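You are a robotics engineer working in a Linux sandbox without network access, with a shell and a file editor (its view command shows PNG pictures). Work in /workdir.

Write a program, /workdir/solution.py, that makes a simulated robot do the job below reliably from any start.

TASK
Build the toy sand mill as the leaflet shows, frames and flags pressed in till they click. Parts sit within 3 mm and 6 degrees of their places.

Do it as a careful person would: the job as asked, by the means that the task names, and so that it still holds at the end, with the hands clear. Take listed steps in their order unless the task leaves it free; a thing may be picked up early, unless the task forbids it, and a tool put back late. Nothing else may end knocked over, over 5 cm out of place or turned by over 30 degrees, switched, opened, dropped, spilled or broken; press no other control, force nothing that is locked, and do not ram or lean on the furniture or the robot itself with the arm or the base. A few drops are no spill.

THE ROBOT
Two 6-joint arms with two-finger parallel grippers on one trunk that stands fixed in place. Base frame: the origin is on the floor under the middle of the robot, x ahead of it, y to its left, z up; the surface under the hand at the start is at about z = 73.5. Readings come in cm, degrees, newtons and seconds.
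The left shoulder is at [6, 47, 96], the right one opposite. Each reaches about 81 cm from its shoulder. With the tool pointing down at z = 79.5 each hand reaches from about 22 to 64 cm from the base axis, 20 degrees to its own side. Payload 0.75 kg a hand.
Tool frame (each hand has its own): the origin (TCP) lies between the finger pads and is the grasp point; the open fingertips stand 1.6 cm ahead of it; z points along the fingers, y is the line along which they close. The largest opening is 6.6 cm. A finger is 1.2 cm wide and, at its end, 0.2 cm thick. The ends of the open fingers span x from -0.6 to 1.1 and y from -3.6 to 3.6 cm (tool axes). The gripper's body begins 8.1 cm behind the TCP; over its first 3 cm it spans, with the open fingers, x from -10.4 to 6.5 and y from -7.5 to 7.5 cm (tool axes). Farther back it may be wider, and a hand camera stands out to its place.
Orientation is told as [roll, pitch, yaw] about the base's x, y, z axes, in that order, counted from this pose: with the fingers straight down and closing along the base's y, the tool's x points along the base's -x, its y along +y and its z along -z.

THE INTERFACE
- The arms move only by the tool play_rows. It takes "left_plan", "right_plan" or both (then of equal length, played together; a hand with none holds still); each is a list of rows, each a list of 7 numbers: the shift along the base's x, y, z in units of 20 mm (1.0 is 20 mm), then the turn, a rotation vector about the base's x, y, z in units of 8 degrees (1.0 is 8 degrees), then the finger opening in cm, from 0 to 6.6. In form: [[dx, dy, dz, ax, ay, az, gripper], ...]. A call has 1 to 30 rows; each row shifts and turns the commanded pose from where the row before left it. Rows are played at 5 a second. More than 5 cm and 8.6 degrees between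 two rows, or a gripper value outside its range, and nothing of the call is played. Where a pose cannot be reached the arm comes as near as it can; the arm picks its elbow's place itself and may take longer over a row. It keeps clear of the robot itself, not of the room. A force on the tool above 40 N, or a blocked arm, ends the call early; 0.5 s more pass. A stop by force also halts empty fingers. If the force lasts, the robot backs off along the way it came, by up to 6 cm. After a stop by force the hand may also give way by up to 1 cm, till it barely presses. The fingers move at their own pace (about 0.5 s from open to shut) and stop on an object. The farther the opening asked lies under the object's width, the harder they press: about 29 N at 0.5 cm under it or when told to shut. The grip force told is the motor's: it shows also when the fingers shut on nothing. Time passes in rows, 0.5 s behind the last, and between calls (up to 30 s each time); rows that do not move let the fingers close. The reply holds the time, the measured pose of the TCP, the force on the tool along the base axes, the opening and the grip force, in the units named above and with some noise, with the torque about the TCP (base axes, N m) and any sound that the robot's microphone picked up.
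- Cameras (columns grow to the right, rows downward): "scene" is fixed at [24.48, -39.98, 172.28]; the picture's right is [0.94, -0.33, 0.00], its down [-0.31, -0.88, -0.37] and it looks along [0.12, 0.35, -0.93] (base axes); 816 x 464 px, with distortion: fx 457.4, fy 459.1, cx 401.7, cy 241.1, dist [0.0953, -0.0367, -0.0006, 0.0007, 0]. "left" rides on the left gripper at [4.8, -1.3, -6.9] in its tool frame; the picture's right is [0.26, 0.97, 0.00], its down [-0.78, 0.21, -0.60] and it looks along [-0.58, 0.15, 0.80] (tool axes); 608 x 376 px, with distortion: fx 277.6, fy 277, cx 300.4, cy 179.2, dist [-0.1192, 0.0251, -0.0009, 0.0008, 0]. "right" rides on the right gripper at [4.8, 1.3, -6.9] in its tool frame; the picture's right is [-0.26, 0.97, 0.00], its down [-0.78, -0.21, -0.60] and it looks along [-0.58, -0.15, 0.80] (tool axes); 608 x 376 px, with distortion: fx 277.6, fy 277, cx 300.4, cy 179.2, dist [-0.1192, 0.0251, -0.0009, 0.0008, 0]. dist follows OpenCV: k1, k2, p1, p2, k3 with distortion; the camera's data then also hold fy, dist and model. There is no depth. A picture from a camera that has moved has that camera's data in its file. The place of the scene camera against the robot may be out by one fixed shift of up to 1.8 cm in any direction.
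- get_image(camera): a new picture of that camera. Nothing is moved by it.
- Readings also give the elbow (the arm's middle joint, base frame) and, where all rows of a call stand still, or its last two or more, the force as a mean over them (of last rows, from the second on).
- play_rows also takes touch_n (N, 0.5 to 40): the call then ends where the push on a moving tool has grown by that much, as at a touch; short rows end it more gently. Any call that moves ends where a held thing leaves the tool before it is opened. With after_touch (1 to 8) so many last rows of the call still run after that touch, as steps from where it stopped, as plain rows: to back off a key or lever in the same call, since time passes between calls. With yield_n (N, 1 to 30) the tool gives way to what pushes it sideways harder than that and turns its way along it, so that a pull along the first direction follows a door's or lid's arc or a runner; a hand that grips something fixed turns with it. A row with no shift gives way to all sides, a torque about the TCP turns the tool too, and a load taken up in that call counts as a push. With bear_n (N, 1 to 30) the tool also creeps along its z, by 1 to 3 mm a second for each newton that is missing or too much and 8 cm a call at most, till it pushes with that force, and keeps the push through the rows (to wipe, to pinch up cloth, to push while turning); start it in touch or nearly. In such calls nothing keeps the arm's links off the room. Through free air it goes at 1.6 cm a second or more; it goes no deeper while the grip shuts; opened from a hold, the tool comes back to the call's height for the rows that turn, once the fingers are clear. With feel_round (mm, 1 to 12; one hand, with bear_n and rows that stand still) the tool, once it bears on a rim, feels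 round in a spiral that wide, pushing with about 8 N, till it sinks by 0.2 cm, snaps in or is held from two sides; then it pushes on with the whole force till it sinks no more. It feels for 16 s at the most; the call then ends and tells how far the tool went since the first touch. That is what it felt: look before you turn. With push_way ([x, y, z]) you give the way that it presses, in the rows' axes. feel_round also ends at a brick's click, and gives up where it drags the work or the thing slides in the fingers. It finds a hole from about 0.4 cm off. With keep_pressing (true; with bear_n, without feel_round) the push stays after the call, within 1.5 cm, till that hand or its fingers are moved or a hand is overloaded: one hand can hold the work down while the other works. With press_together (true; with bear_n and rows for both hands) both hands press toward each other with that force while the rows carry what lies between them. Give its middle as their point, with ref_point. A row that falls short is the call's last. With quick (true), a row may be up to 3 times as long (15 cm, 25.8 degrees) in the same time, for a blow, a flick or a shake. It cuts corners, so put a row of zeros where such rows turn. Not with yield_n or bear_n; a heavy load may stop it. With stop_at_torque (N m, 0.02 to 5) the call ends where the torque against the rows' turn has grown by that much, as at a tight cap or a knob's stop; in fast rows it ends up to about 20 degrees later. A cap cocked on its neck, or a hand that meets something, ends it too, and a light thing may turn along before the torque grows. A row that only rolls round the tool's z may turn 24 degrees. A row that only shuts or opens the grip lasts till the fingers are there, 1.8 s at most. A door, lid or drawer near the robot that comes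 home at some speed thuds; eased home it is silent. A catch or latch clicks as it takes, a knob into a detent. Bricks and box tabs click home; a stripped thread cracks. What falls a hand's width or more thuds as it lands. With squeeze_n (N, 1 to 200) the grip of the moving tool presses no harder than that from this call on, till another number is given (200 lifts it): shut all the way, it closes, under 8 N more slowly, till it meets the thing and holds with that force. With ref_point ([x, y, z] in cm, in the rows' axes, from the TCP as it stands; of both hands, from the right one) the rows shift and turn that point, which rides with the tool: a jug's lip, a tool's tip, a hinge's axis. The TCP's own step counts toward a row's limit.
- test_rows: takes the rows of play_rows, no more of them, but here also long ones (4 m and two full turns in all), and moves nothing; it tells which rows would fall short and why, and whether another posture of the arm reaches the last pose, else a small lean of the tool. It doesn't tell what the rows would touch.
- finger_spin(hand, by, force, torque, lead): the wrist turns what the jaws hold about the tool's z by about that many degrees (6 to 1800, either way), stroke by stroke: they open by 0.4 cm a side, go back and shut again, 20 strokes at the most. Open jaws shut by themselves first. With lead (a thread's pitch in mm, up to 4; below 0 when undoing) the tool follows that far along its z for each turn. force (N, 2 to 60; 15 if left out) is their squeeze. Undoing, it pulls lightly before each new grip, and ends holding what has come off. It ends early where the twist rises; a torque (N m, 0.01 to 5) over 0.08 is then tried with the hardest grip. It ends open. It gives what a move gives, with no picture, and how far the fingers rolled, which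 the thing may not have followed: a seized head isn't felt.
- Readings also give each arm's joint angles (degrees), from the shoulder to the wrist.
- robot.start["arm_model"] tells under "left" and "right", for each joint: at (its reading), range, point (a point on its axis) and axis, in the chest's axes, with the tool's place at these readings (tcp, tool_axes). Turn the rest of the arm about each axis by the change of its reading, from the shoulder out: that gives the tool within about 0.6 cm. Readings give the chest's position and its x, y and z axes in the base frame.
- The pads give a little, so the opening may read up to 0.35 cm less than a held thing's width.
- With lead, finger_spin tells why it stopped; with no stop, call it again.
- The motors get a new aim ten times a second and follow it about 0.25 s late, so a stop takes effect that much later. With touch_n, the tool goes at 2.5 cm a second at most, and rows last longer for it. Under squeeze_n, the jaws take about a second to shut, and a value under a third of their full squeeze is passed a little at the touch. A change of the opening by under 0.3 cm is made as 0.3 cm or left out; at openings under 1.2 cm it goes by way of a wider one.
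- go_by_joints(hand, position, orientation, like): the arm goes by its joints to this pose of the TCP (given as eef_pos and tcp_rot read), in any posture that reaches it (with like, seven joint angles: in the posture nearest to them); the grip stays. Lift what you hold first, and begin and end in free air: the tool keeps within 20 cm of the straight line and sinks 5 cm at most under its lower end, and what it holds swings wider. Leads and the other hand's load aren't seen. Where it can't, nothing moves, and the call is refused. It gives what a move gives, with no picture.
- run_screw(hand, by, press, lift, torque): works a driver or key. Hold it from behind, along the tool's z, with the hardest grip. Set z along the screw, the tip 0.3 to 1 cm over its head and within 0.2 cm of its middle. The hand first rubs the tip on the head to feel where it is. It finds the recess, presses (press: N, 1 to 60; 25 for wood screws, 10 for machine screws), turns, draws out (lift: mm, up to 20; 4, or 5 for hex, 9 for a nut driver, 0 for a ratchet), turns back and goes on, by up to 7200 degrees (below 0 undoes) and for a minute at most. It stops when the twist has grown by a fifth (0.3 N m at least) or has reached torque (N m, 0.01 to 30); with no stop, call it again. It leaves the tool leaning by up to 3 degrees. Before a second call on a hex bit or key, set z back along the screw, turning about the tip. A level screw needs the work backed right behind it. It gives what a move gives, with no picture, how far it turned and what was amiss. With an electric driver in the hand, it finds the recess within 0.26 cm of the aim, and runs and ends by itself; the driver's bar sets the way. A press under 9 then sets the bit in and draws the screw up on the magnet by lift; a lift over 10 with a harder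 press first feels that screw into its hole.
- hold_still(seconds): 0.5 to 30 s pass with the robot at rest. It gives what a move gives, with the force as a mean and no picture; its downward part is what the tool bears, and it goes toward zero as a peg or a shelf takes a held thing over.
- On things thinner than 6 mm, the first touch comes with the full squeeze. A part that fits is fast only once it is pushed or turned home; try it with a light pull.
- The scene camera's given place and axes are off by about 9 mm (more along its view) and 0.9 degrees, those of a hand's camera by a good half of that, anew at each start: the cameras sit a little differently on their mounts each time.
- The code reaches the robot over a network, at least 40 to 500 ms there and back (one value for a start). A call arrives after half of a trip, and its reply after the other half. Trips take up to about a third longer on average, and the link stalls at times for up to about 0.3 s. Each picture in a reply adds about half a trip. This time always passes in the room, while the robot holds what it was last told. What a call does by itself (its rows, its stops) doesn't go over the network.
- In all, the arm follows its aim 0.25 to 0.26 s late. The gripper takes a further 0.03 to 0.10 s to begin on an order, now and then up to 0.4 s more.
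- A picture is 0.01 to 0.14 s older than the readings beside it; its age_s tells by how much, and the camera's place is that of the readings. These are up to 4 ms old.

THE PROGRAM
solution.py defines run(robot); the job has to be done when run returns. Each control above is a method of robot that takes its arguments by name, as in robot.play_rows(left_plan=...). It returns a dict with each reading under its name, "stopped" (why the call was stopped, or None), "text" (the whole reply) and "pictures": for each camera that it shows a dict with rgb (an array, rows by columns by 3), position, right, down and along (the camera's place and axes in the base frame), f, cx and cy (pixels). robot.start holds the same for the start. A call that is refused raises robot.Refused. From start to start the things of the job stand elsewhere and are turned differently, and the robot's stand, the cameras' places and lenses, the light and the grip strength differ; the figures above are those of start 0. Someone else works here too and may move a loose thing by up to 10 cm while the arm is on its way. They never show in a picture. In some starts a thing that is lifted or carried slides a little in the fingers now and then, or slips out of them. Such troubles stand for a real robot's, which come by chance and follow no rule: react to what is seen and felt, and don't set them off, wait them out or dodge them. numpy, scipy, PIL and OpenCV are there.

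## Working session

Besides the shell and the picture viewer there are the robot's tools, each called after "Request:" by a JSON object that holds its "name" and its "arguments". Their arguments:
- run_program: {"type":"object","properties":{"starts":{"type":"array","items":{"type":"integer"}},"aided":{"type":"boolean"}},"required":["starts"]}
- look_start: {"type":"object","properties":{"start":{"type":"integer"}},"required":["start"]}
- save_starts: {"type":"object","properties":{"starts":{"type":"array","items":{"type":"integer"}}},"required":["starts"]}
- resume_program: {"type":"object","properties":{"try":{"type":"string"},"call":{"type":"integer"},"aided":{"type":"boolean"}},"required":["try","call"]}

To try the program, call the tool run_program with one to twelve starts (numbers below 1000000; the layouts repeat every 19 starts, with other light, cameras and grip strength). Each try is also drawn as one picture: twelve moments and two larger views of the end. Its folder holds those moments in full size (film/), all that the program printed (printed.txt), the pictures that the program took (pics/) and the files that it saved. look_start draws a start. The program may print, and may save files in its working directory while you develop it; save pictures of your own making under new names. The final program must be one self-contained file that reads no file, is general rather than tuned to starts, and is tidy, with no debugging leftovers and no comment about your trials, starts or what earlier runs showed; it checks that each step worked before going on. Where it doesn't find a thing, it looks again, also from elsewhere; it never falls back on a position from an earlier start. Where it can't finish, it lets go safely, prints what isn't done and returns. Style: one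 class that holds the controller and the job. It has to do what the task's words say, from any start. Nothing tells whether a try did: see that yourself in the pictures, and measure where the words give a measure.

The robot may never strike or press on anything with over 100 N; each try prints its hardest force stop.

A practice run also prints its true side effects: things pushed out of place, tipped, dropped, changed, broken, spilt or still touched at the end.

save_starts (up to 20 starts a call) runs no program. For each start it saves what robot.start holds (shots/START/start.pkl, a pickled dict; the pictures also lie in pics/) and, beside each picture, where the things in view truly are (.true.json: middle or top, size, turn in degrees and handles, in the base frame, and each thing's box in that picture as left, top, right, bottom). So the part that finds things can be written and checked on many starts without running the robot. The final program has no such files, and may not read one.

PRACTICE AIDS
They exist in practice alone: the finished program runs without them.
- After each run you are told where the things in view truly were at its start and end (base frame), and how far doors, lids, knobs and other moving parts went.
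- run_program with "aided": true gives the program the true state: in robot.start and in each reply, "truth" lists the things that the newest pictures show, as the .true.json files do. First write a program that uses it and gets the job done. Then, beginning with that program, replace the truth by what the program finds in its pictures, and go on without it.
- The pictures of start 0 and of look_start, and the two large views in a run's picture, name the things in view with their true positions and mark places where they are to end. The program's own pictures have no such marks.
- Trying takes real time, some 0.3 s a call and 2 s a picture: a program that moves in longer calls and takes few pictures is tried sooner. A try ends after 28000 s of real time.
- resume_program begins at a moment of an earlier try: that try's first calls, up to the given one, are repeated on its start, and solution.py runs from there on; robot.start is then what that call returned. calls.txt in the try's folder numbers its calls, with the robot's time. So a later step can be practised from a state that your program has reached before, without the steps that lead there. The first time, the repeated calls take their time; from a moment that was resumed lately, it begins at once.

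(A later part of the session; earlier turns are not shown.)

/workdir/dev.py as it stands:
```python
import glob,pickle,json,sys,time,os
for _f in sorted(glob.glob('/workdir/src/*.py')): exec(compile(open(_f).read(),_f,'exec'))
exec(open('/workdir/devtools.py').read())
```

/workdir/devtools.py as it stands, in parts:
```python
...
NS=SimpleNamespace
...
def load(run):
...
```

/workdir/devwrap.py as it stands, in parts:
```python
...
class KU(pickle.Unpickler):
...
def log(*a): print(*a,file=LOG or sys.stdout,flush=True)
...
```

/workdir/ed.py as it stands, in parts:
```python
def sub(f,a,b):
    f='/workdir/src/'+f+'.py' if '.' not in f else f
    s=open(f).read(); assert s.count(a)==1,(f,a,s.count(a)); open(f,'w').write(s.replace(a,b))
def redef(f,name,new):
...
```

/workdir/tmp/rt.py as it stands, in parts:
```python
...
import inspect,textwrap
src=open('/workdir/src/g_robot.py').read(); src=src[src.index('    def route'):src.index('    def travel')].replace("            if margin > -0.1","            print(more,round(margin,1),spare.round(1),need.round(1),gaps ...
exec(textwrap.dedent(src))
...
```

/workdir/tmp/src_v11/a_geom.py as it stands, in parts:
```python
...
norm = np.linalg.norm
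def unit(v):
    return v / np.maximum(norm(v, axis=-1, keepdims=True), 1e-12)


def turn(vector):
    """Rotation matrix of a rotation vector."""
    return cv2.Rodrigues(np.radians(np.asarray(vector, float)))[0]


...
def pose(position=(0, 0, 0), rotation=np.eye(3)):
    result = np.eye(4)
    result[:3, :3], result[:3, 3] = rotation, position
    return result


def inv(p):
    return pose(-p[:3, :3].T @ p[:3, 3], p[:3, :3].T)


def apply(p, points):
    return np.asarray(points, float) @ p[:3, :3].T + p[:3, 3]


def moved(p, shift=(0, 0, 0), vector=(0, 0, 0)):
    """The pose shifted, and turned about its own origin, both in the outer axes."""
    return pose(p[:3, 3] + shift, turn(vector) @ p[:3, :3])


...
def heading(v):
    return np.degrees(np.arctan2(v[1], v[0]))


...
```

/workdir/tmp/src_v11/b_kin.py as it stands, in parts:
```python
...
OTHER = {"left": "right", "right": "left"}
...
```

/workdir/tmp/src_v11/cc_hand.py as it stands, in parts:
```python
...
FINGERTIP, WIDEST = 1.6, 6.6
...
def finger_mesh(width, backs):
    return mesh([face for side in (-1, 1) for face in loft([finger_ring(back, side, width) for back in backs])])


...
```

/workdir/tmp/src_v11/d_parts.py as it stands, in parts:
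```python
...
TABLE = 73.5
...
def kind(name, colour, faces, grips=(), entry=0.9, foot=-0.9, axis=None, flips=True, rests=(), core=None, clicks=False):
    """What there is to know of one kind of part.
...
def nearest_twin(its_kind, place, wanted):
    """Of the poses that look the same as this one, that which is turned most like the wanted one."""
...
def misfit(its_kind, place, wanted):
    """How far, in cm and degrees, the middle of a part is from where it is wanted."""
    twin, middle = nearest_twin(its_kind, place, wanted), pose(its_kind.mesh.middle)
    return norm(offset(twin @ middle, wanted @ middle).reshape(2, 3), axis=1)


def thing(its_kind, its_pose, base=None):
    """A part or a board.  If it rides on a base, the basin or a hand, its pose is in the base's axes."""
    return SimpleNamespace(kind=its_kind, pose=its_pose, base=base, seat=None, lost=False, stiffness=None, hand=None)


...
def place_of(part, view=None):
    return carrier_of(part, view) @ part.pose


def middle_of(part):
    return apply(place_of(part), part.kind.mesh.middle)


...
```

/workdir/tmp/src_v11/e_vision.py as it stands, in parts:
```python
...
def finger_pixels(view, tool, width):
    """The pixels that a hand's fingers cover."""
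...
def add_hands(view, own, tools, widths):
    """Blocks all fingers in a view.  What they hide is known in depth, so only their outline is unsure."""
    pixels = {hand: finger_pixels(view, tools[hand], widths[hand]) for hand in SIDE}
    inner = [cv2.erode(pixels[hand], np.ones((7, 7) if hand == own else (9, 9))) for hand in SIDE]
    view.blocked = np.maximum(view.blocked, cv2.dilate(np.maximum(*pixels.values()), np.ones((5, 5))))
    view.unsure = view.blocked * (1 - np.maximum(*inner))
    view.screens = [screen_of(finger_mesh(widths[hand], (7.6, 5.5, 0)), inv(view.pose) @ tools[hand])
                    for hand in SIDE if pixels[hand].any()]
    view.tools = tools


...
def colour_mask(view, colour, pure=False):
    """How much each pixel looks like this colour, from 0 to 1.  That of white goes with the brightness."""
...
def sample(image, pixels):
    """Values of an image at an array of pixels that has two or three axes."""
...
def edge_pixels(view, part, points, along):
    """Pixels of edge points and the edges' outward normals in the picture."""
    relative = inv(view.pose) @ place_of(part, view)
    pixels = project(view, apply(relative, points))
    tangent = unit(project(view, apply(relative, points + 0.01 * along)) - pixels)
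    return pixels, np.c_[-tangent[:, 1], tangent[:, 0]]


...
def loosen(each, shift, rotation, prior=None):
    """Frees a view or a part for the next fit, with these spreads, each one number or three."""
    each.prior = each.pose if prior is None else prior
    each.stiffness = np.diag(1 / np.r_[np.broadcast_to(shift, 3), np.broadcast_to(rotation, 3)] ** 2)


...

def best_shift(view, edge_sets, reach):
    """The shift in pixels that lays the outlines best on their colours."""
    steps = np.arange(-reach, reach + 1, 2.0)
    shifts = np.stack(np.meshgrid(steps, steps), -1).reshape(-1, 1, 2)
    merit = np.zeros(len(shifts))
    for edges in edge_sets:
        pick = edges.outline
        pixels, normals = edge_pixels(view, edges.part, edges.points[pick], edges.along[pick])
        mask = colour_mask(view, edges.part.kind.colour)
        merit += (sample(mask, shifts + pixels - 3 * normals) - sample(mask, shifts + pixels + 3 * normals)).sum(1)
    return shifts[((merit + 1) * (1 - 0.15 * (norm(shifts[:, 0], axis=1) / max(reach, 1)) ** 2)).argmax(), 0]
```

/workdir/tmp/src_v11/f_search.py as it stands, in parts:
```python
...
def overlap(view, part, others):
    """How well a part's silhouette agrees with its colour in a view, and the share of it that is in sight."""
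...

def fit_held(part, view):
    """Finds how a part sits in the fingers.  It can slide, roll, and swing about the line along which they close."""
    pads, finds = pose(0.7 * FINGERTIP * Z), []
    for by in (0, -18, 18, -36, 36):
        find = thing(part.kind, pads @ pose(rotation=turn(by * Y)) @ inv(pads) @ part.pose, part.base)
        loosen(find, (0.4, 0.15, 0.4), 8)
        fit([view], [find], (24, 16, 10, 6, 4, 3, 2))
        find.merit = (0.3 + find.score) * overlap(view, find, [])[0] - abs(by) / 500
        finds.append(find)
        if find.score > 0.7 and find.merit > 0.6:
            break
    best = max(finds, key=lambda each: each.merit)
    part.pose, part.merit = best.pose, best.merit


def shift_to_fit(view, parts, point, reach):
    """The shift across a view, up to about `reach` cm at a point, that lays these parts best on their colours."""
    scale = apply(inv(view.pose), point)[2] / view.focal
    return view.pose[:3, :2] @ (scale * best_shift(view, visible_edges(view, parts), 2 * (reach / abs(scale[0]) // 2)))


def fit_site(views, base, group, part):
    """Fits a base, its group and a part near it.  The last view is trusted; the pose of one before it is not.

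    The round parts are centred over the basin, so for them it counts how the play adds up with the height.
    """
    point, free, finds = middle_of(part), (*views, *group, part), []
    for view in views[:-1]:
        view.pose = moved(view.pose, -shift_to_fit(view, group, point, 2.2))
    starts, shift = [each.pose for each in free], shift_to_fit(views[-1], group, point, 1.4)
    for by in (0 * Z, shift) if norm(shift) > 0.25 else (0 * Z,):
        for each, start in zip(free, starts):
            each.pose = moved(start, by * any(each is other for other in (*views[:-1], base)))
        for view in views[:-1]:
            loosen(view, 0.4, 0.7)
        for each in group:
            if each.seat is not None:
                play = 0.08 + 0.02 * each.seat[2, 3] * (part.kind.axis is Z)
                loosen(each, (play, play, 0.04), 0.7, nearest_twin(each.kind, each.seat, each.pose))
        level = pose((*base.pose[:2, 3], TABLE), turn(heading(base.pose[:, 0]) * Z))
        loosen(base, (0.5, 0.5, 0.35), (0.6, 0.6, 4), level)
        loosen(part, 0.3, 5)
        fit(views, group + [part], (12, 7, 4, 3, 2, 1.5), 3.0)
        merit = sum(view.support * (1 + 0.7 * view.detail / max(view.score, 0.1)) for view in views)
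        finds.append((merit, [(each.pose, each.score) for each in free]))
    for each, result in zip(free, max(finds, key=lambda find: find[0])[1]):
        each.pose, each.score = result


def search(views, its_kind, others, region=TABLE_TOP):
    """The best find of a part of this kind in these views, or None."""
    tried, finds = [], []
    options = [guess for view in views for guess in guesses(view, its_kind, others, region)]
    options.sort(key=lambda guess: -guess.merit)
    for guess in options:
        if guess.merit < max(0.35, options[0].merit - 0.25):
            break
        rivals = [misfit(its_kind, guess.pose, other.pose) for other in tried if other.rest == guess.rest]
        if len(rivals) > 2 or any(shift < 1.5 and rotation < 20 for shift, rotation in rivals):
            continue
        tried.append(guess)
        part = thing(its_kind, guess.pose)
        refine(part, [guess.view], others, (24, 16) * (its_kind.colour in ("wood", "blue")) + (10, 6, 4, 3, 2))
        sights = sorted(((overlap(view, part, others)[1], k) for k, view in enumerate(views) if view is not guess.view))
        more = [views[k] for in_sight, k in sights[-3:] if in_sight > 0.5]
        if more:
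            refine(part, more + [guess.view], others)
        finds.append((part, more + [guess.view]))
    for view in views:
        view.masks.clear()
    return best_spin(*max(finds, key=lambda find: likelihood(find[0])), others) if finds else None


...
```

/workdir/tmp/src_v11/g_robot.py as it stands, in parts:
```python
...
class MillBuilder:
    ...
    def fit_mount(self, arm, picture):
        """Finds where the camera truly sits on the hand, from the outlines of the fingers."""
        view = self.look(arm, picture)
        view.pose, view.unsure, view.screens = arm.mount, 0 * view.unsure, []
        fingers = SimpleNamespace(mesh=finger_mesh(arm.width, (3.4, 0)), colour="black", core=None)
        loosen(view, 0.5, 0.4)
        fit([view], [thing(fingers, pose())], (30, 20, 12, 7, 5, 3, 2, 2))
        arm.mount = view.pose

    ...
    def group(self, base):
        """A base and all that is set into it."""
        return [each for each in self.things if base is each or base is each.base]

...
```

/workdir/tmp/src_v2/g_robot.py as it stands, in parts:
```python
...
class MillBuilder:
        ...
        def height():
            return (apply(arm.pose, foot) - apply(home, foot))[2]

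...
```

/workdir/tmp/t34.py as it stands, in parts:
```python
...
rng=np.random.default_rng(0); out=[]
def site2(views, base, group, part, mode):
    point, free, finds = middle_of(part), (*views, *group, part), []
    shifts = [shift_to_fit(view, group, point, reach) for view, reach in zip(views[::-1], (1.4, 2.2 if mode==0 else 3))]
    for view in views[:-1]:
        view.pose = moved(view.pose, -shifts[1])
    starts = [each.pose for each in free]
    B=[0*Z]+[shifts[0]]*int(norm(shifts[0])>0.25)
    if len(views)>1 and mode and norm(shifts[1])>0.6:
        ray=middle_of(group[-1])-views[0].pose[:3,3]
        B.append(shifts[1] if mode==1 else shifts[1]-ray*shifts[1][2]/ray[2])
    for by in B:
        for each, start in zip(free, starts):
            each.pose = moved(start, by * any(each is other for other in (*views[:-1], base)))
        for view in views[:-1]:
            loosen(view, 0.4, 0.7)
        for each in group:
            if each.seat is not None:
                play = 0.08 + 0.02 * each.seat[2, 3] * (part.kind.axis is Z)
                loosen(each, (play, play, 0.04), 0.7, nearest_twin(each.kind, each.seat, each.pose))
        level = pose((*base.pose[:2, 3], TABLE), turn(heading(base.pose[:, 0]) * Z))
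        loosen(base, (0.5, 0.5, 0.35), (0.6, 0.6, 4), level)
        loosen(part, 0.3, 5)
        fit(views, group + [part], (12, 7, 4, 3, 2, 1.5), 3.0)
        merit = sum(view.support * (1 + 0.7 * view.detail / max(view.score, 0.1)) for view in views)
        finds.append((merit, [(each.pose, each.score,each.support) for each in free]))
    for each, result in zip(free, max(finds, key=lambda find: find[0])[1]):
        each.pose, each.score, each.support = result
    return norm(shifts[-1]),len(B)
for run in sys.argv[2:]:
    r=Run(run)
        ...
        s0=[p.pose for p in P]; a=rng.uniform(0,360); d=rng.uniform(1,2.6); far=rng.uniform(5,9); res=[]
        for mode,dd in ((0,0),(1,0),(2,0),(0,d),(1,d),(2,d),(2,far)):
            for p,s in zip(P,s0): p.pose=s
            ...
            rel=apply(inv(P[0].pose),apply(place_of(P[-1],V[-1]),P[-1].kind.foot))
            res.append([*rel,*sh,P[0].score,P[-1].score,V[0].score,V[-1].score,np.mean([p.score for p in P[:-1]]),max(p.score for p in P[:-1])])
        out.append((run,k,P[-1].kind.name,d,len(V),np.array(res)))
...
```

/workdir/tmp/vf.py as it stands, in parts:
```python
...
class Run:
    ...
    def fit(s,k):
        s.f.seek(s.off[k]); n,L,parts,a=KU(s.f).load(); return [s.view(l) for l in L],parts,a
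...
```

```bash
cd /workdir && python - <<'E'
s=open('tmp/t34.py').read()
s=s.replace("def site2(",'''def best_shift(view, edge_sets, reach):
    steps = np.arange(-reach, reach + 1, 2.0)
    shifts = np.stack(np.meshgrid(steps, steps), -1).reshape(-1, 1, 2)
    merit = np.zeros(len(shifts))
    for edges in edge_sets:
        pixels, normals = edge_pixels(view, edges.part, edges.points, edges.along)
        if edges.part.kind.colour == "white" and MODE[0]:
            inner, outer = (sample(np.ascontiguousarray(view.hsv[..., 2]), shifts + pixels + k * normals) for k in (-2, 2))
            merit += np.minimum(np.abs(inner - outer) / 0.2, 1).sum(1) / 2
        else:
            mask = colour_mask(view, edges.part.kind.colour)
            inner, outer = (sample(mask, shifts + (pixels + k * normals)[edges.outline]) for k in (-3, 3))
            merit += (inner - outer).sum(1)
    return shifts[((merit + 1) * (1 - 0.15 * (norm(shifts[:, 0], axis=1) / max(reach, 1)) ** 2)).argmax(), 0]
MODE=[0]
def site2(''')
s=s.replace("    point, free, finds = middle_of","    MODE[0]=mode\n    point, free, finds = middle_of")
s=s.replace('''    for view in views[:-1]:
        view.pose = moved(view.pose, -shifts[1])
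''','''    own=shift_to_fit(views[0],[part],point,1.2)
    for view in views[:-1]:
        view.pose = moved(view.pose, -shifts[1])
    shifts[1]=shifts[1]-own
''').replace("norm(shifts[1])>0.6","norm(shifts[1])>0.25")
s=s.replace('''        B.append(shifts[1] if mode==1 else shifts[1]-ray*shifts[1][2]/ray[2])
''','''        B.append(shifts[1])
        if mode==2 and abs(shifts[1][2])>0.2: B.append(shifts[1]-ray*shifts[1][2]/ray[2])
''').replace("middle_of(group[-1])","np.mean([middle_of(g) for g in group],0)")
s=s.replace("res.append([*rel,","if dd==d: site2r(V,P,mode)\n            rel2=apply(inv(P[0].pose),apply(place_of(P[-1],V[-1]),P[-1].kind.foot))\n            res.append([*rel,").replace("max(p.score for p in P[:-1])])","max(p.score for p in P[:-1]),*rel2])").replace(",(2,far))",")")
s=s.replace("for run in sys.argv[2:]:",'''def site2r(V,P,mode):
    for v in V: v.pose=v.first
    site2(V,P[0],P[:-1],P[-1],mode)
for run in sys.argv[2:]:''')
open('tmp/t34.py','w').write(s)
E
cat > tmp/t35.py <<'E'
import pickle,numpy as np
np.set_printoptions(precision=2,suppress=True,linewidth=150)
D=pickle.load(open('tmp/h0.pkl','rb'))+pickle.load(open('tmp/h1.pkl','rb'))
for n in sorted({d[2] for d in D}):
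    A=np.array([d[5] for d in D if d[2]==n]); E=np.linalg.norm(A[:,:,:3]-A[:,2:3,:3],axis=2); F=np.linalg.norm(A[:,3:,-3:]-A[:,2:3,:3],axis=2)
    print(n,len(A),'wrong',(E>0.3).sum(0),(F>0.3).sum(0),'helper shift',np.percentile(A[:,1,3],[50,90,100]),'hyp',A[:,:3,4].mean(0))
for d in D:
    A=d[5]; E=np.linalg.norm(A[:,:3]-A[2,:3],axis=1)
    if E[0]>0.12 or E[5]>0.3: print(d[:3],'d%.1f'%d[3],E,'\n    ',A[2,:-3],'\n    ',A[0 if E[0]>.12 else 5])
E
R=($(ls -d runs/02[5-8]*/fits.pkl | cut -d/ -f2)); echo ${#R[@]}; H=$((${#R[@]}/2))
(OMP_NUM_THREADS=1 python tmp/t34.py tmp/h0.pkl ${R[@]:0:$H} & OMP_NUM_THREADS=1 python tmp/t34.py tmp/h1.pkl ${R[@]:$H}; wait); python tmp/t35.py
```

```text
34
Still running in the background as job /tmp/bash_jobs.1000/64721d5e3c34 (pid 4680).
```

```bash
cat /tmp/bash_jobs.1000/64721d5e3c34/std{out,err} | cut -c1-160 | head -70
```

```text
34
cup 5 wrong [0 0 0 2 0 0] [2 0 0] helper shift [0.18 0.2  0.2 ] hyp [1.4 1.4 1.4]
flag 17 wrong [0 0 0 6 3 2] [2 0 0] helper shift [0.18 0.38 0.48] hyp [1.06 1.41 1.76]
funnel 7 wrong [0 0 0 2 1 0] [1 0 0] helper shift [0.19 0.28 0.31] hyp [1.   1.29 1.57]
green deck 32 wrong [ 0  0  0 14  1  0] [7 0 0] helper shift [0.21 0.39 0.56] hyp [1.09 1.5  1.78]
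orange frame 20 wrong [0 0 0 6 0 0] [3 0 0] helper shift [0.19 0.4  0.5 ] hyp [1.   1.25 1.35]
purple wheel 7 wrong [0 0 0 0 0 0] [0 0 0] helper shift [0.17 0.24 0.24] hyp [1. 1. 1.]
red frame 18 wrong [0 0 0 4 2 2] [1 0 0] helper shift [0.2  0.62 0.75] hyp [1.06 1.44 1.72]
sieve 3 wrong [0 0 0 0 0 0] [0 0 0] helper shift [0.19 0.24 0.25] hyp [1. 1. 1.]
white deck 29 wrong [ 2  0  0 21 16 12] [17  9  8] helper shift [0.54 1.07 1.09] hyp [1.31 2.07 2.72]
yellow wheel 4 wrong [0 0 0 0 0 0] [0 0 0] helper shift [0.35 0.48 0.52] hyp [1.   1.75 2.5 ]
('025_start69', 78, 'white deck') d1.9 [0.   0.   0.   1.64 1.14 1.14] 
     [-1.08  1.14 19.26  0.79  4.    0.92  0.71  0.65  0.74  0.59  0.92] 
     [-1.13  1.21 20.39  1.24  4.    0.91  0.7   0.67  0.75  0.6   0.91 -1.15  1.19 20.39]
('025_start73', 118, 'flag') d2.4 [0.   0.   0.   0.66 0.66 0.56] 
     [ 5.46 -0.94 20.    0.15  1.    0.75  0.87  0.83  0.77  0.57  0.98] 
     [ 5.6  -1.45 20.15  1.23  4.    0.77  0.88  0.83  0.76  0.58  0.98  5.46 -0.94 20.  ]
('027_start103', 89, 'white deck') d2.0 [0.   0.   0.   0.96 0.96 1.04] 
     [-1.27  1.34 19.44  0.78  3.    0.97  0.7   0.66  0.78  0.63  0.97] 
     [-1.34  1.56 20.44  0.98  4.    0.97  0.72  0.66  0.76  0.6   0.97 -1.37  1.73 20.4 ]
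('027_start109', 76, 'white deck') d1.2 [0.   0.   0.   0.78 0.78 0.78] 
     [-0.9   1.14 19.39  1.08  4.    0.77  0.76  0.7   0.79  0.64  0.87] 
     [-1.67  1.07 19.44  1.2   4.    0.82  0.75  0.69  0.79  0.64  0.9  -1.26  1.17 19.36]
('027_start113', 100, 'white deck') d1.9 [0.   0.   0.   1.84 1.03 1.03] 
     [-0.94  1.21 19.76  1.07  3.    0.91  0.64  0.7   0.66  0.67  0.91] 
     [-0.98  1.56 20.73  1.9   4.    0.91  0.54  0.63  0.7   0.68  0.91 -1.17  1.2  20.55]
('027_start114', 130, 'white deck') d1.4 [0.02 0.02 0.   0.2  0.37 0.37] 
     [-0.94  1.44 19.85  0.34  4.    0.93  0.75  0.69  0.82  0.65  0.96] 
     [-0.87  1.08 19.91  1.41  4.    0.93  0.74  0.68  0.8   0.63  0.96 -0.9   1.23 19.89]
('027_start118', 115, 'white deck') d1.8 [0.   0.   0.   1.09 0.88 0.88] 
     [-0.92  0.76 19.52  0.89  3.    0.98  0.74  0.62  0.75  0.6   0.98] 
     [-1.05  0.91 20.38  1.24  3.    0.98  0.74  0.62  0.74  0.6   0.98 -0.92  0.77 19.51]
('027_start62', 22, 'red frame') d2.6 [0.   0.   0.   1.24 0.86 0.86] 
     [2.9  1.39 4.09 0.21 1.   0.98 0.85 0.9  0.89 0.84 0.98] 
     [2.07 1.51 3.92 0.3  2.   0.98 0.86 0.9  0.89 0.84 0.98 2.9  1.39 4.08]
('027_start62', 100, 'white deck') d1.1 [1.65 0.   0.   0.36 0.36 0.36] 
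     [-1.83  1.43 19.95  0.98  4.    0.87  0.76  0.66  0.77  0.56  0.92] 
     [-0.75  0.21 20.2   0.98  2.    0.91  0.68  0.61  0.79  0.57  0.91 -0.75  0.21 20.2 ]
('027_start62', 112, 'white deck') d1.0 [0.38 0.   0.   0.06 0.07 0.07] 
     [-0.48 -0.66 17.7   0.85  4.    0.97  0.76  0.81  0.69  0.7   0.97] 
     [-0.1  -0.69 17.65  0.85  2.    0.97  0.74  0.8   0.65  0.68  0.97 -0.1  -0.69 17.65]
('028_start112', 95, 'white deck') d2.0 [0.   0.   0.   1.47 1.47 1.47] 
     [-1.04  1.19 19.    0.74  3.    0.61  0.72  0.67  0.66  0.6   0.81] 
     [-1.84  1.1  20.23  1.23  3.    0.91  0.71  0.65  0.71  0.62  0.91 -1.61  1.09 20.2 ]
('028_start120', 94, 'white deck') d2.5 [0.   0.   0.   1.33 0.81 0.81] 
     [-1.21  1.29 19.61  0.    1.    0.97  0.64  0.69  0.68  0.66  0.97] 
     [-1.31  2.07 19.45  2.49  4.    0.97  0.64  0.69  0.68  0.66  0.97 -1.21  1.29 19.61]
('028_start120', 113, 'flag') d2.4 [0.   0.   0.   2.47 1.76 0.73] 
     [ 5.38 -0.97 20.34  0.18  1.    0.75  0.86  0.77  0.73  0.51  0.94] 
     [ 5.53 -1.68 20.37  1.21  4.    0.77  0.86  0.77  0.74  0.53  0.94  5.37 -0.96 20.34]
('028_start122', 35, 'red frame') d2.3 [0.   0.   0.   0.   0.55 0.55] 
     [-5.09  1.22  3.88  0.25  1.    0.98  0.91  0.95  0.94  0.91  0.98] 
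     [-5.1   1.77  3.86  2.91  4.    0.98  0.91  0.95  0.94  0.91  0.98 -5.09  1.22  3.88]
('028_start122', 92, 'white deck') d1.2 [0.  0.  0.  0.9 0.9 0.9] 
     [-1.14  0.84 19.75  0.92  3.    0.86  0.73  0.65  0.77  0.62  0.9 ] 
     [-2.01  0.6  19.86  0.97  3.    0.88  0.69  0.62  0.78  0.62  0.9  -1.58  0.78 19.77]
('028_start125', 102, 'white deck') d2.0 [0.   0.   0.   1.1  1.1  1.08] 
     [-1.01  1.29 19.53  1.09  3.    0.87  0.72  0.69  0.67  0.62  0.87] 
     [-1.08  1.42 20.6   0.41  4.    0.98  0.59  0.6   0.66  0.62  0.98 -1.06  1.32 20.19]
('028_start127', 93, 'white deck') d2.2 [0.01 0.   0.   1.51 0.51 0.51] 
     [-0.9   1.61 19.84  0.54  3.    0.65  0.73  0.76  0.7   0.44  0.84] 
     [-0.4   1.57 19.94  2.77  4.    0.67  0.74  0.76  0.71  0.44  0.84 -0.89  1.61 19.84]
```

```bash
cd /workdir && cat src/cc_hand.py | sed -n 1,45p; grep -n -A14 '^def thing' src/d_parts.py; grep -n -A12 '^def carrier_of' src/d_parts.py; cat > tmp/t36.py <<'E'
# how well the worker's fingers fix the helper's view
exec(open('tmp/vf.py').read().split("if __name__")[0])
import re
rng=np.random.default_rng(0); out=[]; ims=[]
for run in sys.argv[1:]:
    r=Run(run)
    L=open(r.d+'/log.txt').read().split('\n'); ks=[]
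    for i,l in enumerate(L):
        if ' held ' in l and '| base' in l and L[i-1].startswith('  travel'): ks.append(int(re.match(r'  fit#(\d+)',l).group(1)))
    for k in ks:
        V,P,A=r.fit(k)
        if P[0].kind.name!='basin' or ('white' not in P[-1].kind.name and rng.random()>0.15): continue
        fit(V,P,*A); h=V[0]; arm=V[1].arm; point=middle_of(P[-1])
        v=copy(h); v.pose=h.first; v.unsure=0*v.unsure; v.screens=[]
        v.unsure=cv2.dilate(finger_pixels(v,h.first@inv(h.arm.mount),h.widths[h.arm.hand]),np.ones((5,5)))
        fingers=thing(NS(mesh=finger_mesh(h.widths[arm.hand],(5.5,0)),colour='black',core=None,name='f'),h.tools[arm.hand])
        e0=apply(inv(v.pose),point)-apply(inv(h.pose),point)
        v.pose=moved(v.pose,-shift_to_fit(v,[fingers],point,1.5))
        e1=apply(inv(v.pose),point)-apply(inv(h.pose),point)
        loosen(v,0.4,0.1); fit([v],[fingers],(6,4,3,2),3.0)
        e2=apply(inv(v.pose),point)-apply(inv(h.pose),point)
        ray=unit(apply(inv(h.pose),point))
        out.append([norm(np.cross(e,ray)) for e in (e0,e1,e2)]+[abs(e@ray) for e in (e0,e2)]+[fingers.score])
        if out[-1][2]>0.2 or out[-1][1]>0.3: print(run,k,P[-1].kind.name,np.round(out[-1],2))
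print(np.percentile(out,[0,50,90,100],axis=0).round(2),len(out))
E
OMP_NUM_THREADS=1 python tmp/t36.py $(ls -d runs/02[5-8]*/fits.pkl | cut -d/ -f2)
```

```text
# ------------------------------------------------------------------------------------- hands

FINGERTIP, WIDEST = 1.6, 6.6


def finger_ring(back, side, width):
    """Cross-section of a finger, this far back from its tip."""
    low, high = max(-0.17 - 0.353 * back, -2.1), min(0.83 + 0.196 * back, 2.0)
    inner, half = width / 2 + min(0.095 * back, 0.5), min(0.15 + 0.35 * back, 2.8) / 2
    return rectangle((high - low) / 2, half, FINGERTIP - back, (low + high) / 2, side * (inner + half))


@lru_cache(maxsize=None)
def fingertips(width):
    return np.vstack([finger_ring(0, side, width) for side in (-1, 1)])


@lru_cache(maxsize=None)
def finger_mesh(width, backs):
    return mesh([face for side in (-1, 1) for face in loft([finger_ring(back, side, width) for back in backs])])


@lru_cache(maxsize=None)
def hand_balls(hand, width):
    """Balls that fill the hand, in the tool's axes: rows of x, y, z, radius and the room it needs."""
    balls = [(5.4, 1.45 * SIDE[hand], -7.7, 1.5), (-4, 0, -13, 1.6), (0, 0, -13, 3.3), (0, 0, -17, 3.3)]
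    balls += [(x, y, -9.3, 1.3) for x in (-1.8, 0, 1.8) for y in np.linspace(-6.3, 6.3, 7)]
    balls += [(x, y, z, radius) for x, z, radius in ((-9.2, -11.4, 1.9), (-7, -13, 1.6)) for y in (-1, 1)]
    for side in (-1, 1):
        for back in (0.08, 0.35, 0.7, 1.1, 1.6, 2.2, 2.9, 3.7, 4.7, 5.9, 7.2, 8.5):
            ring = finger_ring(back, side, width)
            low, high, middle = ring.min(0), ring.max(0), ring.mean(0)
            radius = (high[1] - low[1]) / 2
            balls += [(x, *middle[1:], radius) for x in np.linspace(low[0] + radius, high[0] - radius, 3)]
    balls = np.array(balls)
    return np.c_[balls, 0.2 + 0.05 * np.hypot(balls[:, 0], FINGERTIP - balls[:, 2])]


def arm_balls(hand, q, width, load=None):
    """The same in the base frame, with the forearm and with points of a held part."""
    tool, joints, _ = chain(hand, q)
    balls = hand_balls(hand, round(width, 1))
    if load is not None:
        balls = np.vstack([balls, np.c_[load, np.full((len(load), 2), 0.2)]])
    forearm = np.c_[np.linspace(joints[3], joints[2], 6), np.full(6, 3.5), np.full(6, 1.2)]
220:def thing(its_kind, its_pose, base=None):
221-    """A part or a board.  If it rides on a base, the basin or a hand, its pose is in the base's axes."""
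222-    return SimpleNamespace(kind=its_kind, pose=its_pose, base=base, seat=None, lost=False, stiffness=None, hand=None)
223-
224-
225-def carrier_of(part, view=None):
226-    """Pose of what the part rides on, now or at the time of a view."""
227-    if part.base is None:
228-        return np.eye(4)
229-    return view.tools[part.base.hand] if view and part.base.hand else part.base.pose
230-
231-
232-def place_of(part, view=None):
233-    return carrier_of(part, view) @ part.pose
234-
225:def carrier_of(part, view=None):
226-    """Pose of what the part rides on, now or at the time of a view."""
227-    if part.base is None:
228-        return np.eye(4)
229-    return view.tools[part.base.hand] if view and part.base.hand else part.base.pose
230-
231-
232-def place_of(part, view=None):
233-    return carrier_of(part, view) @ part.pose
234-
235-
236-def middle_of(part):
237-    return apply(place_of(part), part.kind.mesh.middle)
025_start60 24 red frame [0.02 0.38 0.05 0.23 0.28 0.62]
025_start60 137 flag [0.14 0.31 0.04 0.16 0.13 0.58]
025_start63 12 cup [0.25 0.69 0.85 0.48 0.2  0.17]
027_start118 115 white deck [0.23 0.39 0.01 0.03 0.2  0.59]
027_start118 152 funnel [0.36 0.3  0.08 0.05 0.52 0.68]
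027_start62 100 white deck [0.17 0.29 0.24 0.49 0.3  0.62]
027_start62 112 white deck [0.2  0.39 0.37 0.7  0.58 0.44]
028_start123 100 white deck [0.18 0.33 0.04 0.13 0.02 0.64]
028_start125 41 yellow wheel [0.53 0.37 0.15 0.75 0.65 0.55]
028_start125 144 funnel [0.46 0.38 0.05 0.17 0.52 0.57]
[[0.01 0.04 0.01 0.   0.02 0.17]
 [0.23 0.15 0.07 0.23 0.32 0.62]
 [0.42 0.3  0.15 0.48 0.65 0.67]
 [0.56 0.69 0.85 0.75 0.96 0.73]] 81
```

```bash
cd /workdir && cat > tmp/e40.py <<'E'
from ed import *
F='src/f_search.py'
redef(F,'fit_held','''def fit_held(part, view):
    """Finds how a part sits in the fingers.  It can slide, roll, and swing about the line along which they close.

    White tells nothing in the hand's shadow, so a white part is rated by its edges alone.
    """
    pads, finds = pose(0.7 * FINGERTIP * Z), []
    for by in (0, -18, 18, -36, 36):
        find = thing(part.kind, pads @ pose(rotation=turn(by * Y)) @ inv(pads) @ part.pose, part.base)
        loosen(find, (0.4, 0.15, 0.4), 8)
        fit([view], [find], (24, 16, 10, 6, 4, 3, 2))
        agreement = 0.7 if part.kind.colour == "white" else overlap(view, find, [])[0]
        find.merit = (0.3 + find.score + 0.7 * find.detail) * agreement - abs(by) / 500
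        finds.append(find)
        if find.score > 0.7 and find.merit > 0.6:
            break
    best = max(finds, key=lambda each: each.merit)
    part.pose, part.merit = best.pose, best.merit
''')
redef(F,'fit_site','''def line_up(view, hand):
    """Corrects the place of a view by where it shows the other hand's fingers."""
    trial, own = copy(view), OTHER[hand]
    trial.unsure = cv2.dilate(finger_pixels(view, view.tools[own], view.widths[own]), np.ones((5, 5)))
    trial.screens, fingers = [], fingers_at(view.tools[hand], view.widths[hand], 5.5)
    trial.pose = moved(view.pose, -shift_to_fit(trial, [fingers], middle_of(fingers), 1.2))
    loosen(trial, 0.25, 0.1)
    fit([trial], [fingers], (6, 4, 3, 2), 3.0)
    if fingers.score > 0.35:
        shift, ray = (trial.pose - view.pose)[:3, 3], unit(middle_of(fingers) - view.pose[:3, 3])
        view.pose = moved(view.pose, shift - (shift @ ray) * ray)


def fit_site(views, base, group, part):
    """Fits a base, its group and a part near it.  The last view is trusted; the pose of one before it is not.

    The round parts are centred over the basin, so for them it counts how the play adds up with the height.
    """
    point, free = np.mean([middle_of(each) for each in (*group, part)], 0), (*views, *group, part)
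    shifts, finds = [], []
    for view in views[:-1]:
        line_up(view, views[-1].arm.hand)
        shift, ray = shift_to_fit(view, group, point, 3.0), point - view.pose[:3, 3]
        base.pose = moved(base.pose, shift)
        shifts.append(-ray * shift[2] / ray[2])
    shifts.append(shift_to_fit(views[-1], group, middle_of(part), 1.4))
    starts = [each.pose for each in free]
    for by in [0 * Z] + [shift for shift in shifts if norm(shift) > 0.35]:
        for each, start in zip(free, starts):
            each.pose = moved(start, by * (each is base))
        for view in views[:-1]:
            loosen(view, 0.4, 0.7)
        for each in group:
            if each.seat is not None:
                play = 0.08 + 0.02 * each.seat[2, 3] * (part.kind.axis is Z)
                loosen(each, (play, play, 0.04), 0.7, nearest_twin(each.kind, each.seat, each.pose))
        level = pose((*base.pose[:2, 3], TABLE), turn(heading(base.pose[:, 0]) * Z))
        loosen(base, (0.5, 0.5, 0.35), (0.6, 0.6, 4), level)
        loosen(part, 0.3, 5)
        fit(views, group + [part], (12, 7, 4, 3, 2, 1.5), 3.0)
        merit = sum(view.support * (1 + 0.7 * view.detail / max(view.score, 0.1)) for view in views)
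        finds.append((merit, [(each.pose, each.score) for each in free]))
    for each, result in zip(free, max(finds, key=lambda find: find[0])[1]):
        each.pose, each.score = result
''')
sub('src/e_vision.py','    view.tools = tools\n','    view.tools, view.widths = tools, widths\n')
sub('src/d_parts.py','def carrier_of(','''def fingers_at(tool, width, length):
    """The ends of a hand's fingers, as a thing to be fitted."""
    return thing(SimpleNamespace(name="fingers", mesh=finger_mesh(width, (length, 0)), colour="black", core=None), tool)


def carrier_of(''')
sub('src/g_robot.py','''        fingers = SimpleNamespace(mesh=finger_mesh(arm.width, (3.4, 0)), colour="black", core=None)
        loosen(view, 0.5, 0.4)
        fit([view], [thing(fingers, pose())], (30''','''        loosen(view, 0.5, 0.4)
        fit([view], [fingers_at(pose(), arm.width, 3.4)], (30''')
E
PYTHONPATH=. python tmp/e40.py
cat > tmp/t34.py <<'E'
# fit_site, old and new, also with a nudged base
exec(open('tmp/vf.py').read().split("if __name__")[0])
import re
o=open('tmp/src_v11/f_search.py').read(); exec(o[o.index('def fit_site'):o.index('def search')].replace('fit_site','old_site'))
rng=np.random.default_rng(0); out=[]
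def go(f,V,P):
    for v in V: v.pose=v.first
    f(V,P[0],P[:-1],P[-1]); return apply(inv(P[0].pose),apply(place_of(P[-1],V[-1]),P[-1].kind.foot))
for run in sys.argv[2:]:
    r=Run(run)
    L=open(r.d+'/log.txt').read().split('\n'); ks=[]
    for i,l in enumerate(L):
        if ' held ' in l and '| base' in l and L[i-1].startswith('  travel'): ks.append(int(re.match(r'  fit#(\d+)',l).group(1)))
    for k in ks:
        V,P,A=r.fit(k)
        if ('white' not in P[-1].kind.name and rng.random()>0.22): continue
        s0=[p.pose for p in P]; a=rng.uniform(0,360); d=rng.uniform(1,2.6); far=rng.uniform(5,9); res=[]
        for f,dd in ((old_site,0),(fit_site,0),(fit_site,d),(fit_site,far)):
            for p,s in zip(P,s0): p.pose=s
            P[0].pose=moved(P[0].pose,dd*turn(a*Z)@X,Z*dd*1.5)
            rel=go(f,V,P); row=[*rel,P[0].score,P[-1].score,V[0].score,V[-1].score,np.mean([p.score for p in P[:-1]])]
            res.append(row+[*(go(f,V,P) if dd==d else rel)])
        out.append((run,k,P[-1].kind.name+' '+P[0].kind.name[:3],d,len(V),np.array(res)))
    pickle.dump(out,open(sys.argv[1],'wb'))
E
cat > tmp/t35.py <<'E'
import pickle,numpy as np
np.set_printoptions(precision=2,suppress=True,linewidth=150)
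D=pickle.load(open('tmp/h0.pkl','rb'))+pickle.load(open('tmp/h1.pkl','rb'))
for n in sorted({d[2] for d in D}):
    A=np.array([d[5] for d in D if d[2]==n]); E=np.linalg.norm(A[:,:,:3]-A[:,1:2,:3],axis=2); F=np.linalg.norm(A[:,2,-3:]-A[:,1,:3],axis=1)
    far=A[E[:,3]>2,3]
    print(n,len(A),'wrong',(E>0.3).sum(0),(F>0.3).sum(0),'old-new',np.percentile(E[:,0],[50,100]),'ok min',A[:,1,[3,5,7]].min(0),'far med/max',*(np.percentile(far[:,[3,5,7]],[50,100],axis=0) if len(far) else ''))
for d in D:
    A=d[5]; E=np.linalg.norm(A[:,:3]-A[1,:3],axis=1)
    if E[0]>0.08 or np.linalg.norm(A[2,-3:]-A[1,:3])>0.3: print(d[:3],'d%.1f'%d[3],E,'\n    ',A[1,:-3],'\n    ',A[0 if E[0]>.08 else 2])
E
R=($(ls -d runs/02[5-8]*/fits.pkl | cut -d/ -f2)); echo ${#R[@]}; H=$((${#R[@]}/2))
(OMP_NUM_THREADS=1 timeout 560 python tmp/t34.py tmp/h0.pkl ${R[@]:0:$H} & OMP_NUM_THREADS=1 timeout 560 python tmp/t34.py tmp/h1.pkl ${R[@]:$H}; wait); python tmp/t35.py
```

```text
34
cup bas 6 wrong [0 0 0 5] 0 old-new [0. 0.] ok min [0.97 0.87 0.97] far med/max [0.11 0.19 0.11] [0.18 0.25 0.18]
flag bas 15 wrong [ 0  0  1 14] 0 old-new [0.01 0.04] ok min [0.73 0.74 0.51] far med/max [0.   0.26 0.14] [0.19 0.64 0.16]
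flag whe 9 wrong [0 0 1 8] 1 old-new [0.   0.01] ok min [0.71 0.71 0.71] far med/max [0.27 0.47 0.27] [0.68 0.83 0.68]
funnel bas 3 wrong [0 0 0 3] 0 old-new [0.01 0.01] ok min [0.91 0.82 0.65] far med/max [0.2  0.26 0.1 ] [0.26 0.47 0.33]
green deck bas 8 wrong [0 0 0 8] 0 old-new [0.   0.01] ok min [0.95 0.75 0.65] far med/max [0.18 0.33 0.14] [0.43 0.43 0.22]
orange frame bas 8 wrong [0 0 0 6] 0 old-new [0.01 0.01] ok min [0.79 0.71 0.61] far med/max [0.17 0.19 0.1 ] [0.4  0.69 0.55]
orange frame fra 2 wrong [0 0 0 2] 0 old-new [0.   0.01] ok min [0.87 0.92 0.87] far med/max [0.44 0.61 0.44] [0.44 0.61 0.44]
purple wheel bas 6 wrong [0 0 0 6] 0 old-new [0.   0.01] ok min [0.89 0.83 0.5 ] far med/max [0.05 0.33 0.1 ] [0.46 0.4  0.14]
red frame bas 17 wrong [ 0  0  1 16] 1 old-new [0.   0.01] ok min [0.95 0.81 0.74] far med/max [0.21 0.34 0.14] [0.56 0.59 0.31]
sieve bas 5 wrong [0 0 0 5] 0 old-new [0.01 0.02] ok min [0.62 0.81 0.52] far med/max [0.   0.28 0.11] [0.11 0.42 0.18]
white deck bas 29 wrong [ 2  0  0 25] 0 old-new [0.01 1.98] ok min [0.5  0.62 0.43] far med/max [0.06 0.25 0.14] [0.35 0.35 0.23]
yellow wheel bas 7 wrong [0 0 0 6] 0 old-new [0.01 0.02] ok min [0.93 0.89 0.79] far med/max [0.19 0.33 0.13] [0.37 0.64 0.29]
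('025_start62', 16, 'red frame bas') d2.3 [0.   0.   2.33 2.14] 
     [3.09 1.33 4.02 0.97 0.84 0.89 0.88 0.84] 
     [0.76 1.34 4.   0.56 0.85 0.6  0.76 0.31 2.52 1.35 3.96]
('025_start64', 117, 'flag whe') d2.0 [0.   0.   0.57 2.73] 
     [ 9.14 -5.39  4.37  0.71  0.94  0.88  0.88  0.71] 
     [ 9.65 -5.16  4.5   0.45  0.94  0.79  0.79  0.45  9.96 -5.29  4.45]
('025_start69', 78, 'white deck bas') d2.5 [0.2  0.   0.02 8.42] 
     [-1.03  0.95 19.31  0.91  0.7   0.66  0.7   0.59] 
     [-1.08  1.14 19.26  0.92  0.71  0.65  0.74  0.59 -1.08  1.14 19.26]
('027_start62', 100, 'white deck bas') d2.6 [1.98 0.   0.23 9.21] 
     [-1.92  1.77 19.87  0.88  0.76  0.65  0.79  0.57] 
     [-0.75  0.21 20.2   0.91  0.68  0.61  0.79  0.57 -0.75  0.21 20.2 ]
('027_start62', 112, 'white deck bas') d1.8 [0.41 0.   0.07 0.01] 
     [-0.49 -0.6  17.72  0.97  0.76  0.83  0.68  0.71] 
     [-0.1  -0.69 17.65  0.97  0.74  0.8   0.65  0.68 -0.1  -0.69 17.65]
```

```bash
cd /workdir && cat > tmp/t37.py <<'E'
exec(open('tmp/vf.py').read().split("if __name__")[0])
import re
rng=np.random.default_rng(0); M=[]
for run in sys.argv[1:]:
    r=Run(run); L=open(r.d+'/log.txt').read().split('\n'); first=None; worst=0
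    for i,l in enumerate(L):
        if '| base' in l and '| base' not in L[i-1]:
            k=int(re.match(r'  fit#(\d+)',l).group(1)); r.f.seek(r.off[k]); n,VL,P,a=KU(r.f).load()
            if ' held ' in l:
                if first is None: first=P[-1].pose
                worst=max(worst,misfit(P[-1].kind,P[-1].pose,first)[1])
            if P[0].kind.name=='basin' and len(P)>8 and rng.random()<0.4:
                V,P,A=r.fit(k); fit(V,P,*A); M.append((round(float(np.mean([p.score for p in P[:-1]])),2),run,k,P[-1].kind.name))
        if l.startswith(' placed'):
            if worst>8: print(run,'turned %.0f'%worst,l[:70],L[i+1][:60])
            first=None; worst=0
print(len(M),sorted(M)[:6])
E
R=($(ls -d runs/02[3-8]*/fits.pkl | cut -d/ -f2)); H=$((${#R[@]}/2))
(OMP_NUM_THREADS=1 timeout 560 python tmp/t37.py ${R[@]:0:$H} > tmp/o0.txt & OMP_NUM_THREADS=1 timeout 560 python tmp/t37.py ${R[@]:$H} > tmp/o1.txt; wait); cat tmp/o0.txt tmp/o1.txt | sed 's/  */ /g' | cut -c1-330
```

```text
023_start18 turned 13 placed [489 t680 cpu151] flag [0.11 3.5 ] [10.03 4.3 2.17] [ 0.1 plan [489 t680 cpu151] flag [ 49.02 -23.69 78.98] right [ 
024_start32 turned 10 placed [490 t705 cpu149] flag [0.24 5.11] [9.95 4.31 2.28] [ -1.6 plan [490 t705 cpu149] flag [ 53.31 -19.16 78.96] right [ 
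024_start57 turned 9 placed [631 t892 cpu191] funnel [0.05 1.49] [-0.08 -0.06 17.81] [ 1. STEP 12 sieve [631 t892 cpu191]
025_start63 turned 10 placed [776 t1219 cpu245] flag [0.09 1.96] [10.05 4.23 2.13] [ -0. plan [776 t1219 cpu246] flag [ 48.76 -23.82 78.76] right [
212 [(0.36, '024_start28', 74, 'white deck'), (0.44, '024_start36', 126, 'sieve'), (0.46, '025_start63', 150, 'flag'), (0.47, '024_start46', 84, 'flag'), (0.47, '025_start60', 168, 'sieve'), (0.48, '023_start10', 122, 'sieve')]
027_start112 turned 12 placed [99 t178 cpu84] cup [0.18 0.23] [ 0.17 -0.04 0.44] [ 0.2 -0 STEP 1 red frame [99 t178 cpu84]
028_start112 turned 17 placed [629 t999 cpu195] flag [0.07 0.45] [10.04 -4.25 2.12] [ 0.2 plan [629 t999 cpu196] flag [ 53.21 -27.76 78.97] right [ 
028_start121 turned 26 placed [323 t403 cpu115] red frame [0.18 3.03] [9.05 8.35 2.19] [ -2. plan [323 t403 cpu115] red frame [48.28 21.56 79.72] left [
028_start127 turned 10 placed [598 t863 cpu183] flag [0.17 8.35] [10.02 -4.09 2.23] [ 0.3 plan [598 t863 cpu184] flag [ 53.69 -27.14 78.9 ] right [ 
211 [(0.13, '028_start69', 144, 'flag'), (0.14, '028_start69', 145, 'flag'), (0.38, '028_start123', 103, 'white deck'), (0.44, '028_start123', 100, 'white deck'), (0.45, '025_start67', 134, 'flag'), (0.48, '027_start118', 125, 'flag')]
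```

```bash
cd /workdir && grep -B12 -A14 'fit#144 ' runs/028_start69/log.txt | sed 's/  */ /g' | cut -c1-170; for r in runs/02[3-8]*/log.txt; do sed 's/[][]/ /g' $r | awk -v r=$r '/nudge/{a=sqrt($5^2+$6^2+$7^2); p=1; next} p&&a>6{print r,NR,a,$1,$2} {p=0}'; done | head -30
```

```text
 route not clear l [ 35.9 23.5 102.9] yaw-105 tilt40 roll0
 route not clear l [ 39.3 17.1 110.5] yaw-120 tilt20 roll0
 route not clear l [ 35.2 21.2 107. ] yaw-105 tilt30 roll0
 route not clear l [ 29.5 23.5 102.9] yaw-90 tilt40 roll0
 route not clear l [ 34.4 18.2 110.5] yaw-105 tilt20 roll0
 route not clear l [ 29.5 21.1 107. ] yaw-90 tilt30 roll0
 route not clear l [ 23.9 19.6 107. ] yaw-75 tilt30 roll0
 route not clear l [ 45.8 16.9 107. ] yaw-135 tilt30 roll0
 route not clear l [ 29.5 18. 110.5] yaw-90 tilt20 roll0
 route not clear l [ 24.7 16.6 110.5] yaw-75 tilt20 roll0
 fit#143 flag held s0.84 n58 [-0.01 -0.03 0.01 0.18 0.03 -0.47] | base s0.12 [ 0.08 0.17 -0.03 0.12 -0.26 0.51] | views [0.85]
 nudge [-0. 0.01 -0.11 0.53 -0.38 -0.12]
 fit#144 flag held s0.83 n54 [-0. -0. -0.03 -0.04 1.96 0.6 ] | base s0.00 [ 0. 0.04 0.06 0.18 0.01 -0.16] | views [0.8]
 nudge [ 0.06 0.06 -0.11 1.12 -0.28 -0.34]
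 at [ 0.04 -0.07 1.28]
 at [ 0. -0.01 1.32]
 at [0.05 0.06 1.03]
 at [0.03 0.07 0.52]
 at [-0. 0.02 0.2 ]
 lower [698 t1116 cpu224] True [ 0.51 -0.23 -0.14]
 push [699 t1118 cpu224] [-0. -0. -4.] [0.03 0.05 0.09] [ 0.01 0.03 0.09 0.13 -0.13 -0.17] [7.6, 7.9, 14.8] w 0.08
 !! [700 t1119 cpu224] ['heard: snap']
 push [700 t1119 cpu224] [ 0. 0. -7.] [-0.05 -0.01 -0.01] [-0.01 -0.04 -0.01 0.15 0.28 -0.07] [-4.3, -4.3, 10.2] w 0.08
 push [701 t1120 cpu224] [0. 0. 0.] [-0.01 -0. -0. ] [-0. 0.01 -0. -0.07 0.07 0.04] [-4.3, -6.3, -3.3] w 0.08
 fit#145 flag s0.97 n72 [-0.08 0.02 -0.11 -0.2 -1.04 -0.01] | base s0.00 [ 0.02 -0.04 -0.05 -0.09 0.12 -0.04] | views [0.91]
 placed [704 t1125 cpu224] flag [0.15 0.76] [-4.28 0.02 17.69] [-0.2 -1. -0. ] TRUE [-3.19 0.1 21.2 ] y1 t0 [ 5.23 0.18 21.2 ] y0 t0 basin [35.5, -4.1, 74.3] -47.0
STEP 11 funnel [704 t1125 cpu224]
runs/027_start113/log.txt 698 7.70725 fit#163 sieve
runs/027_start113/log.txt 726 11.8624 fit#171 sieve
runs/027_start113/log.txt 735 12.1102 fit#177 sieve
runs/027_start113/log.txt 744 6.78959 fit#183 sieve
runs/028_start121/log.txt 256 8.55458 fit#50 red
```

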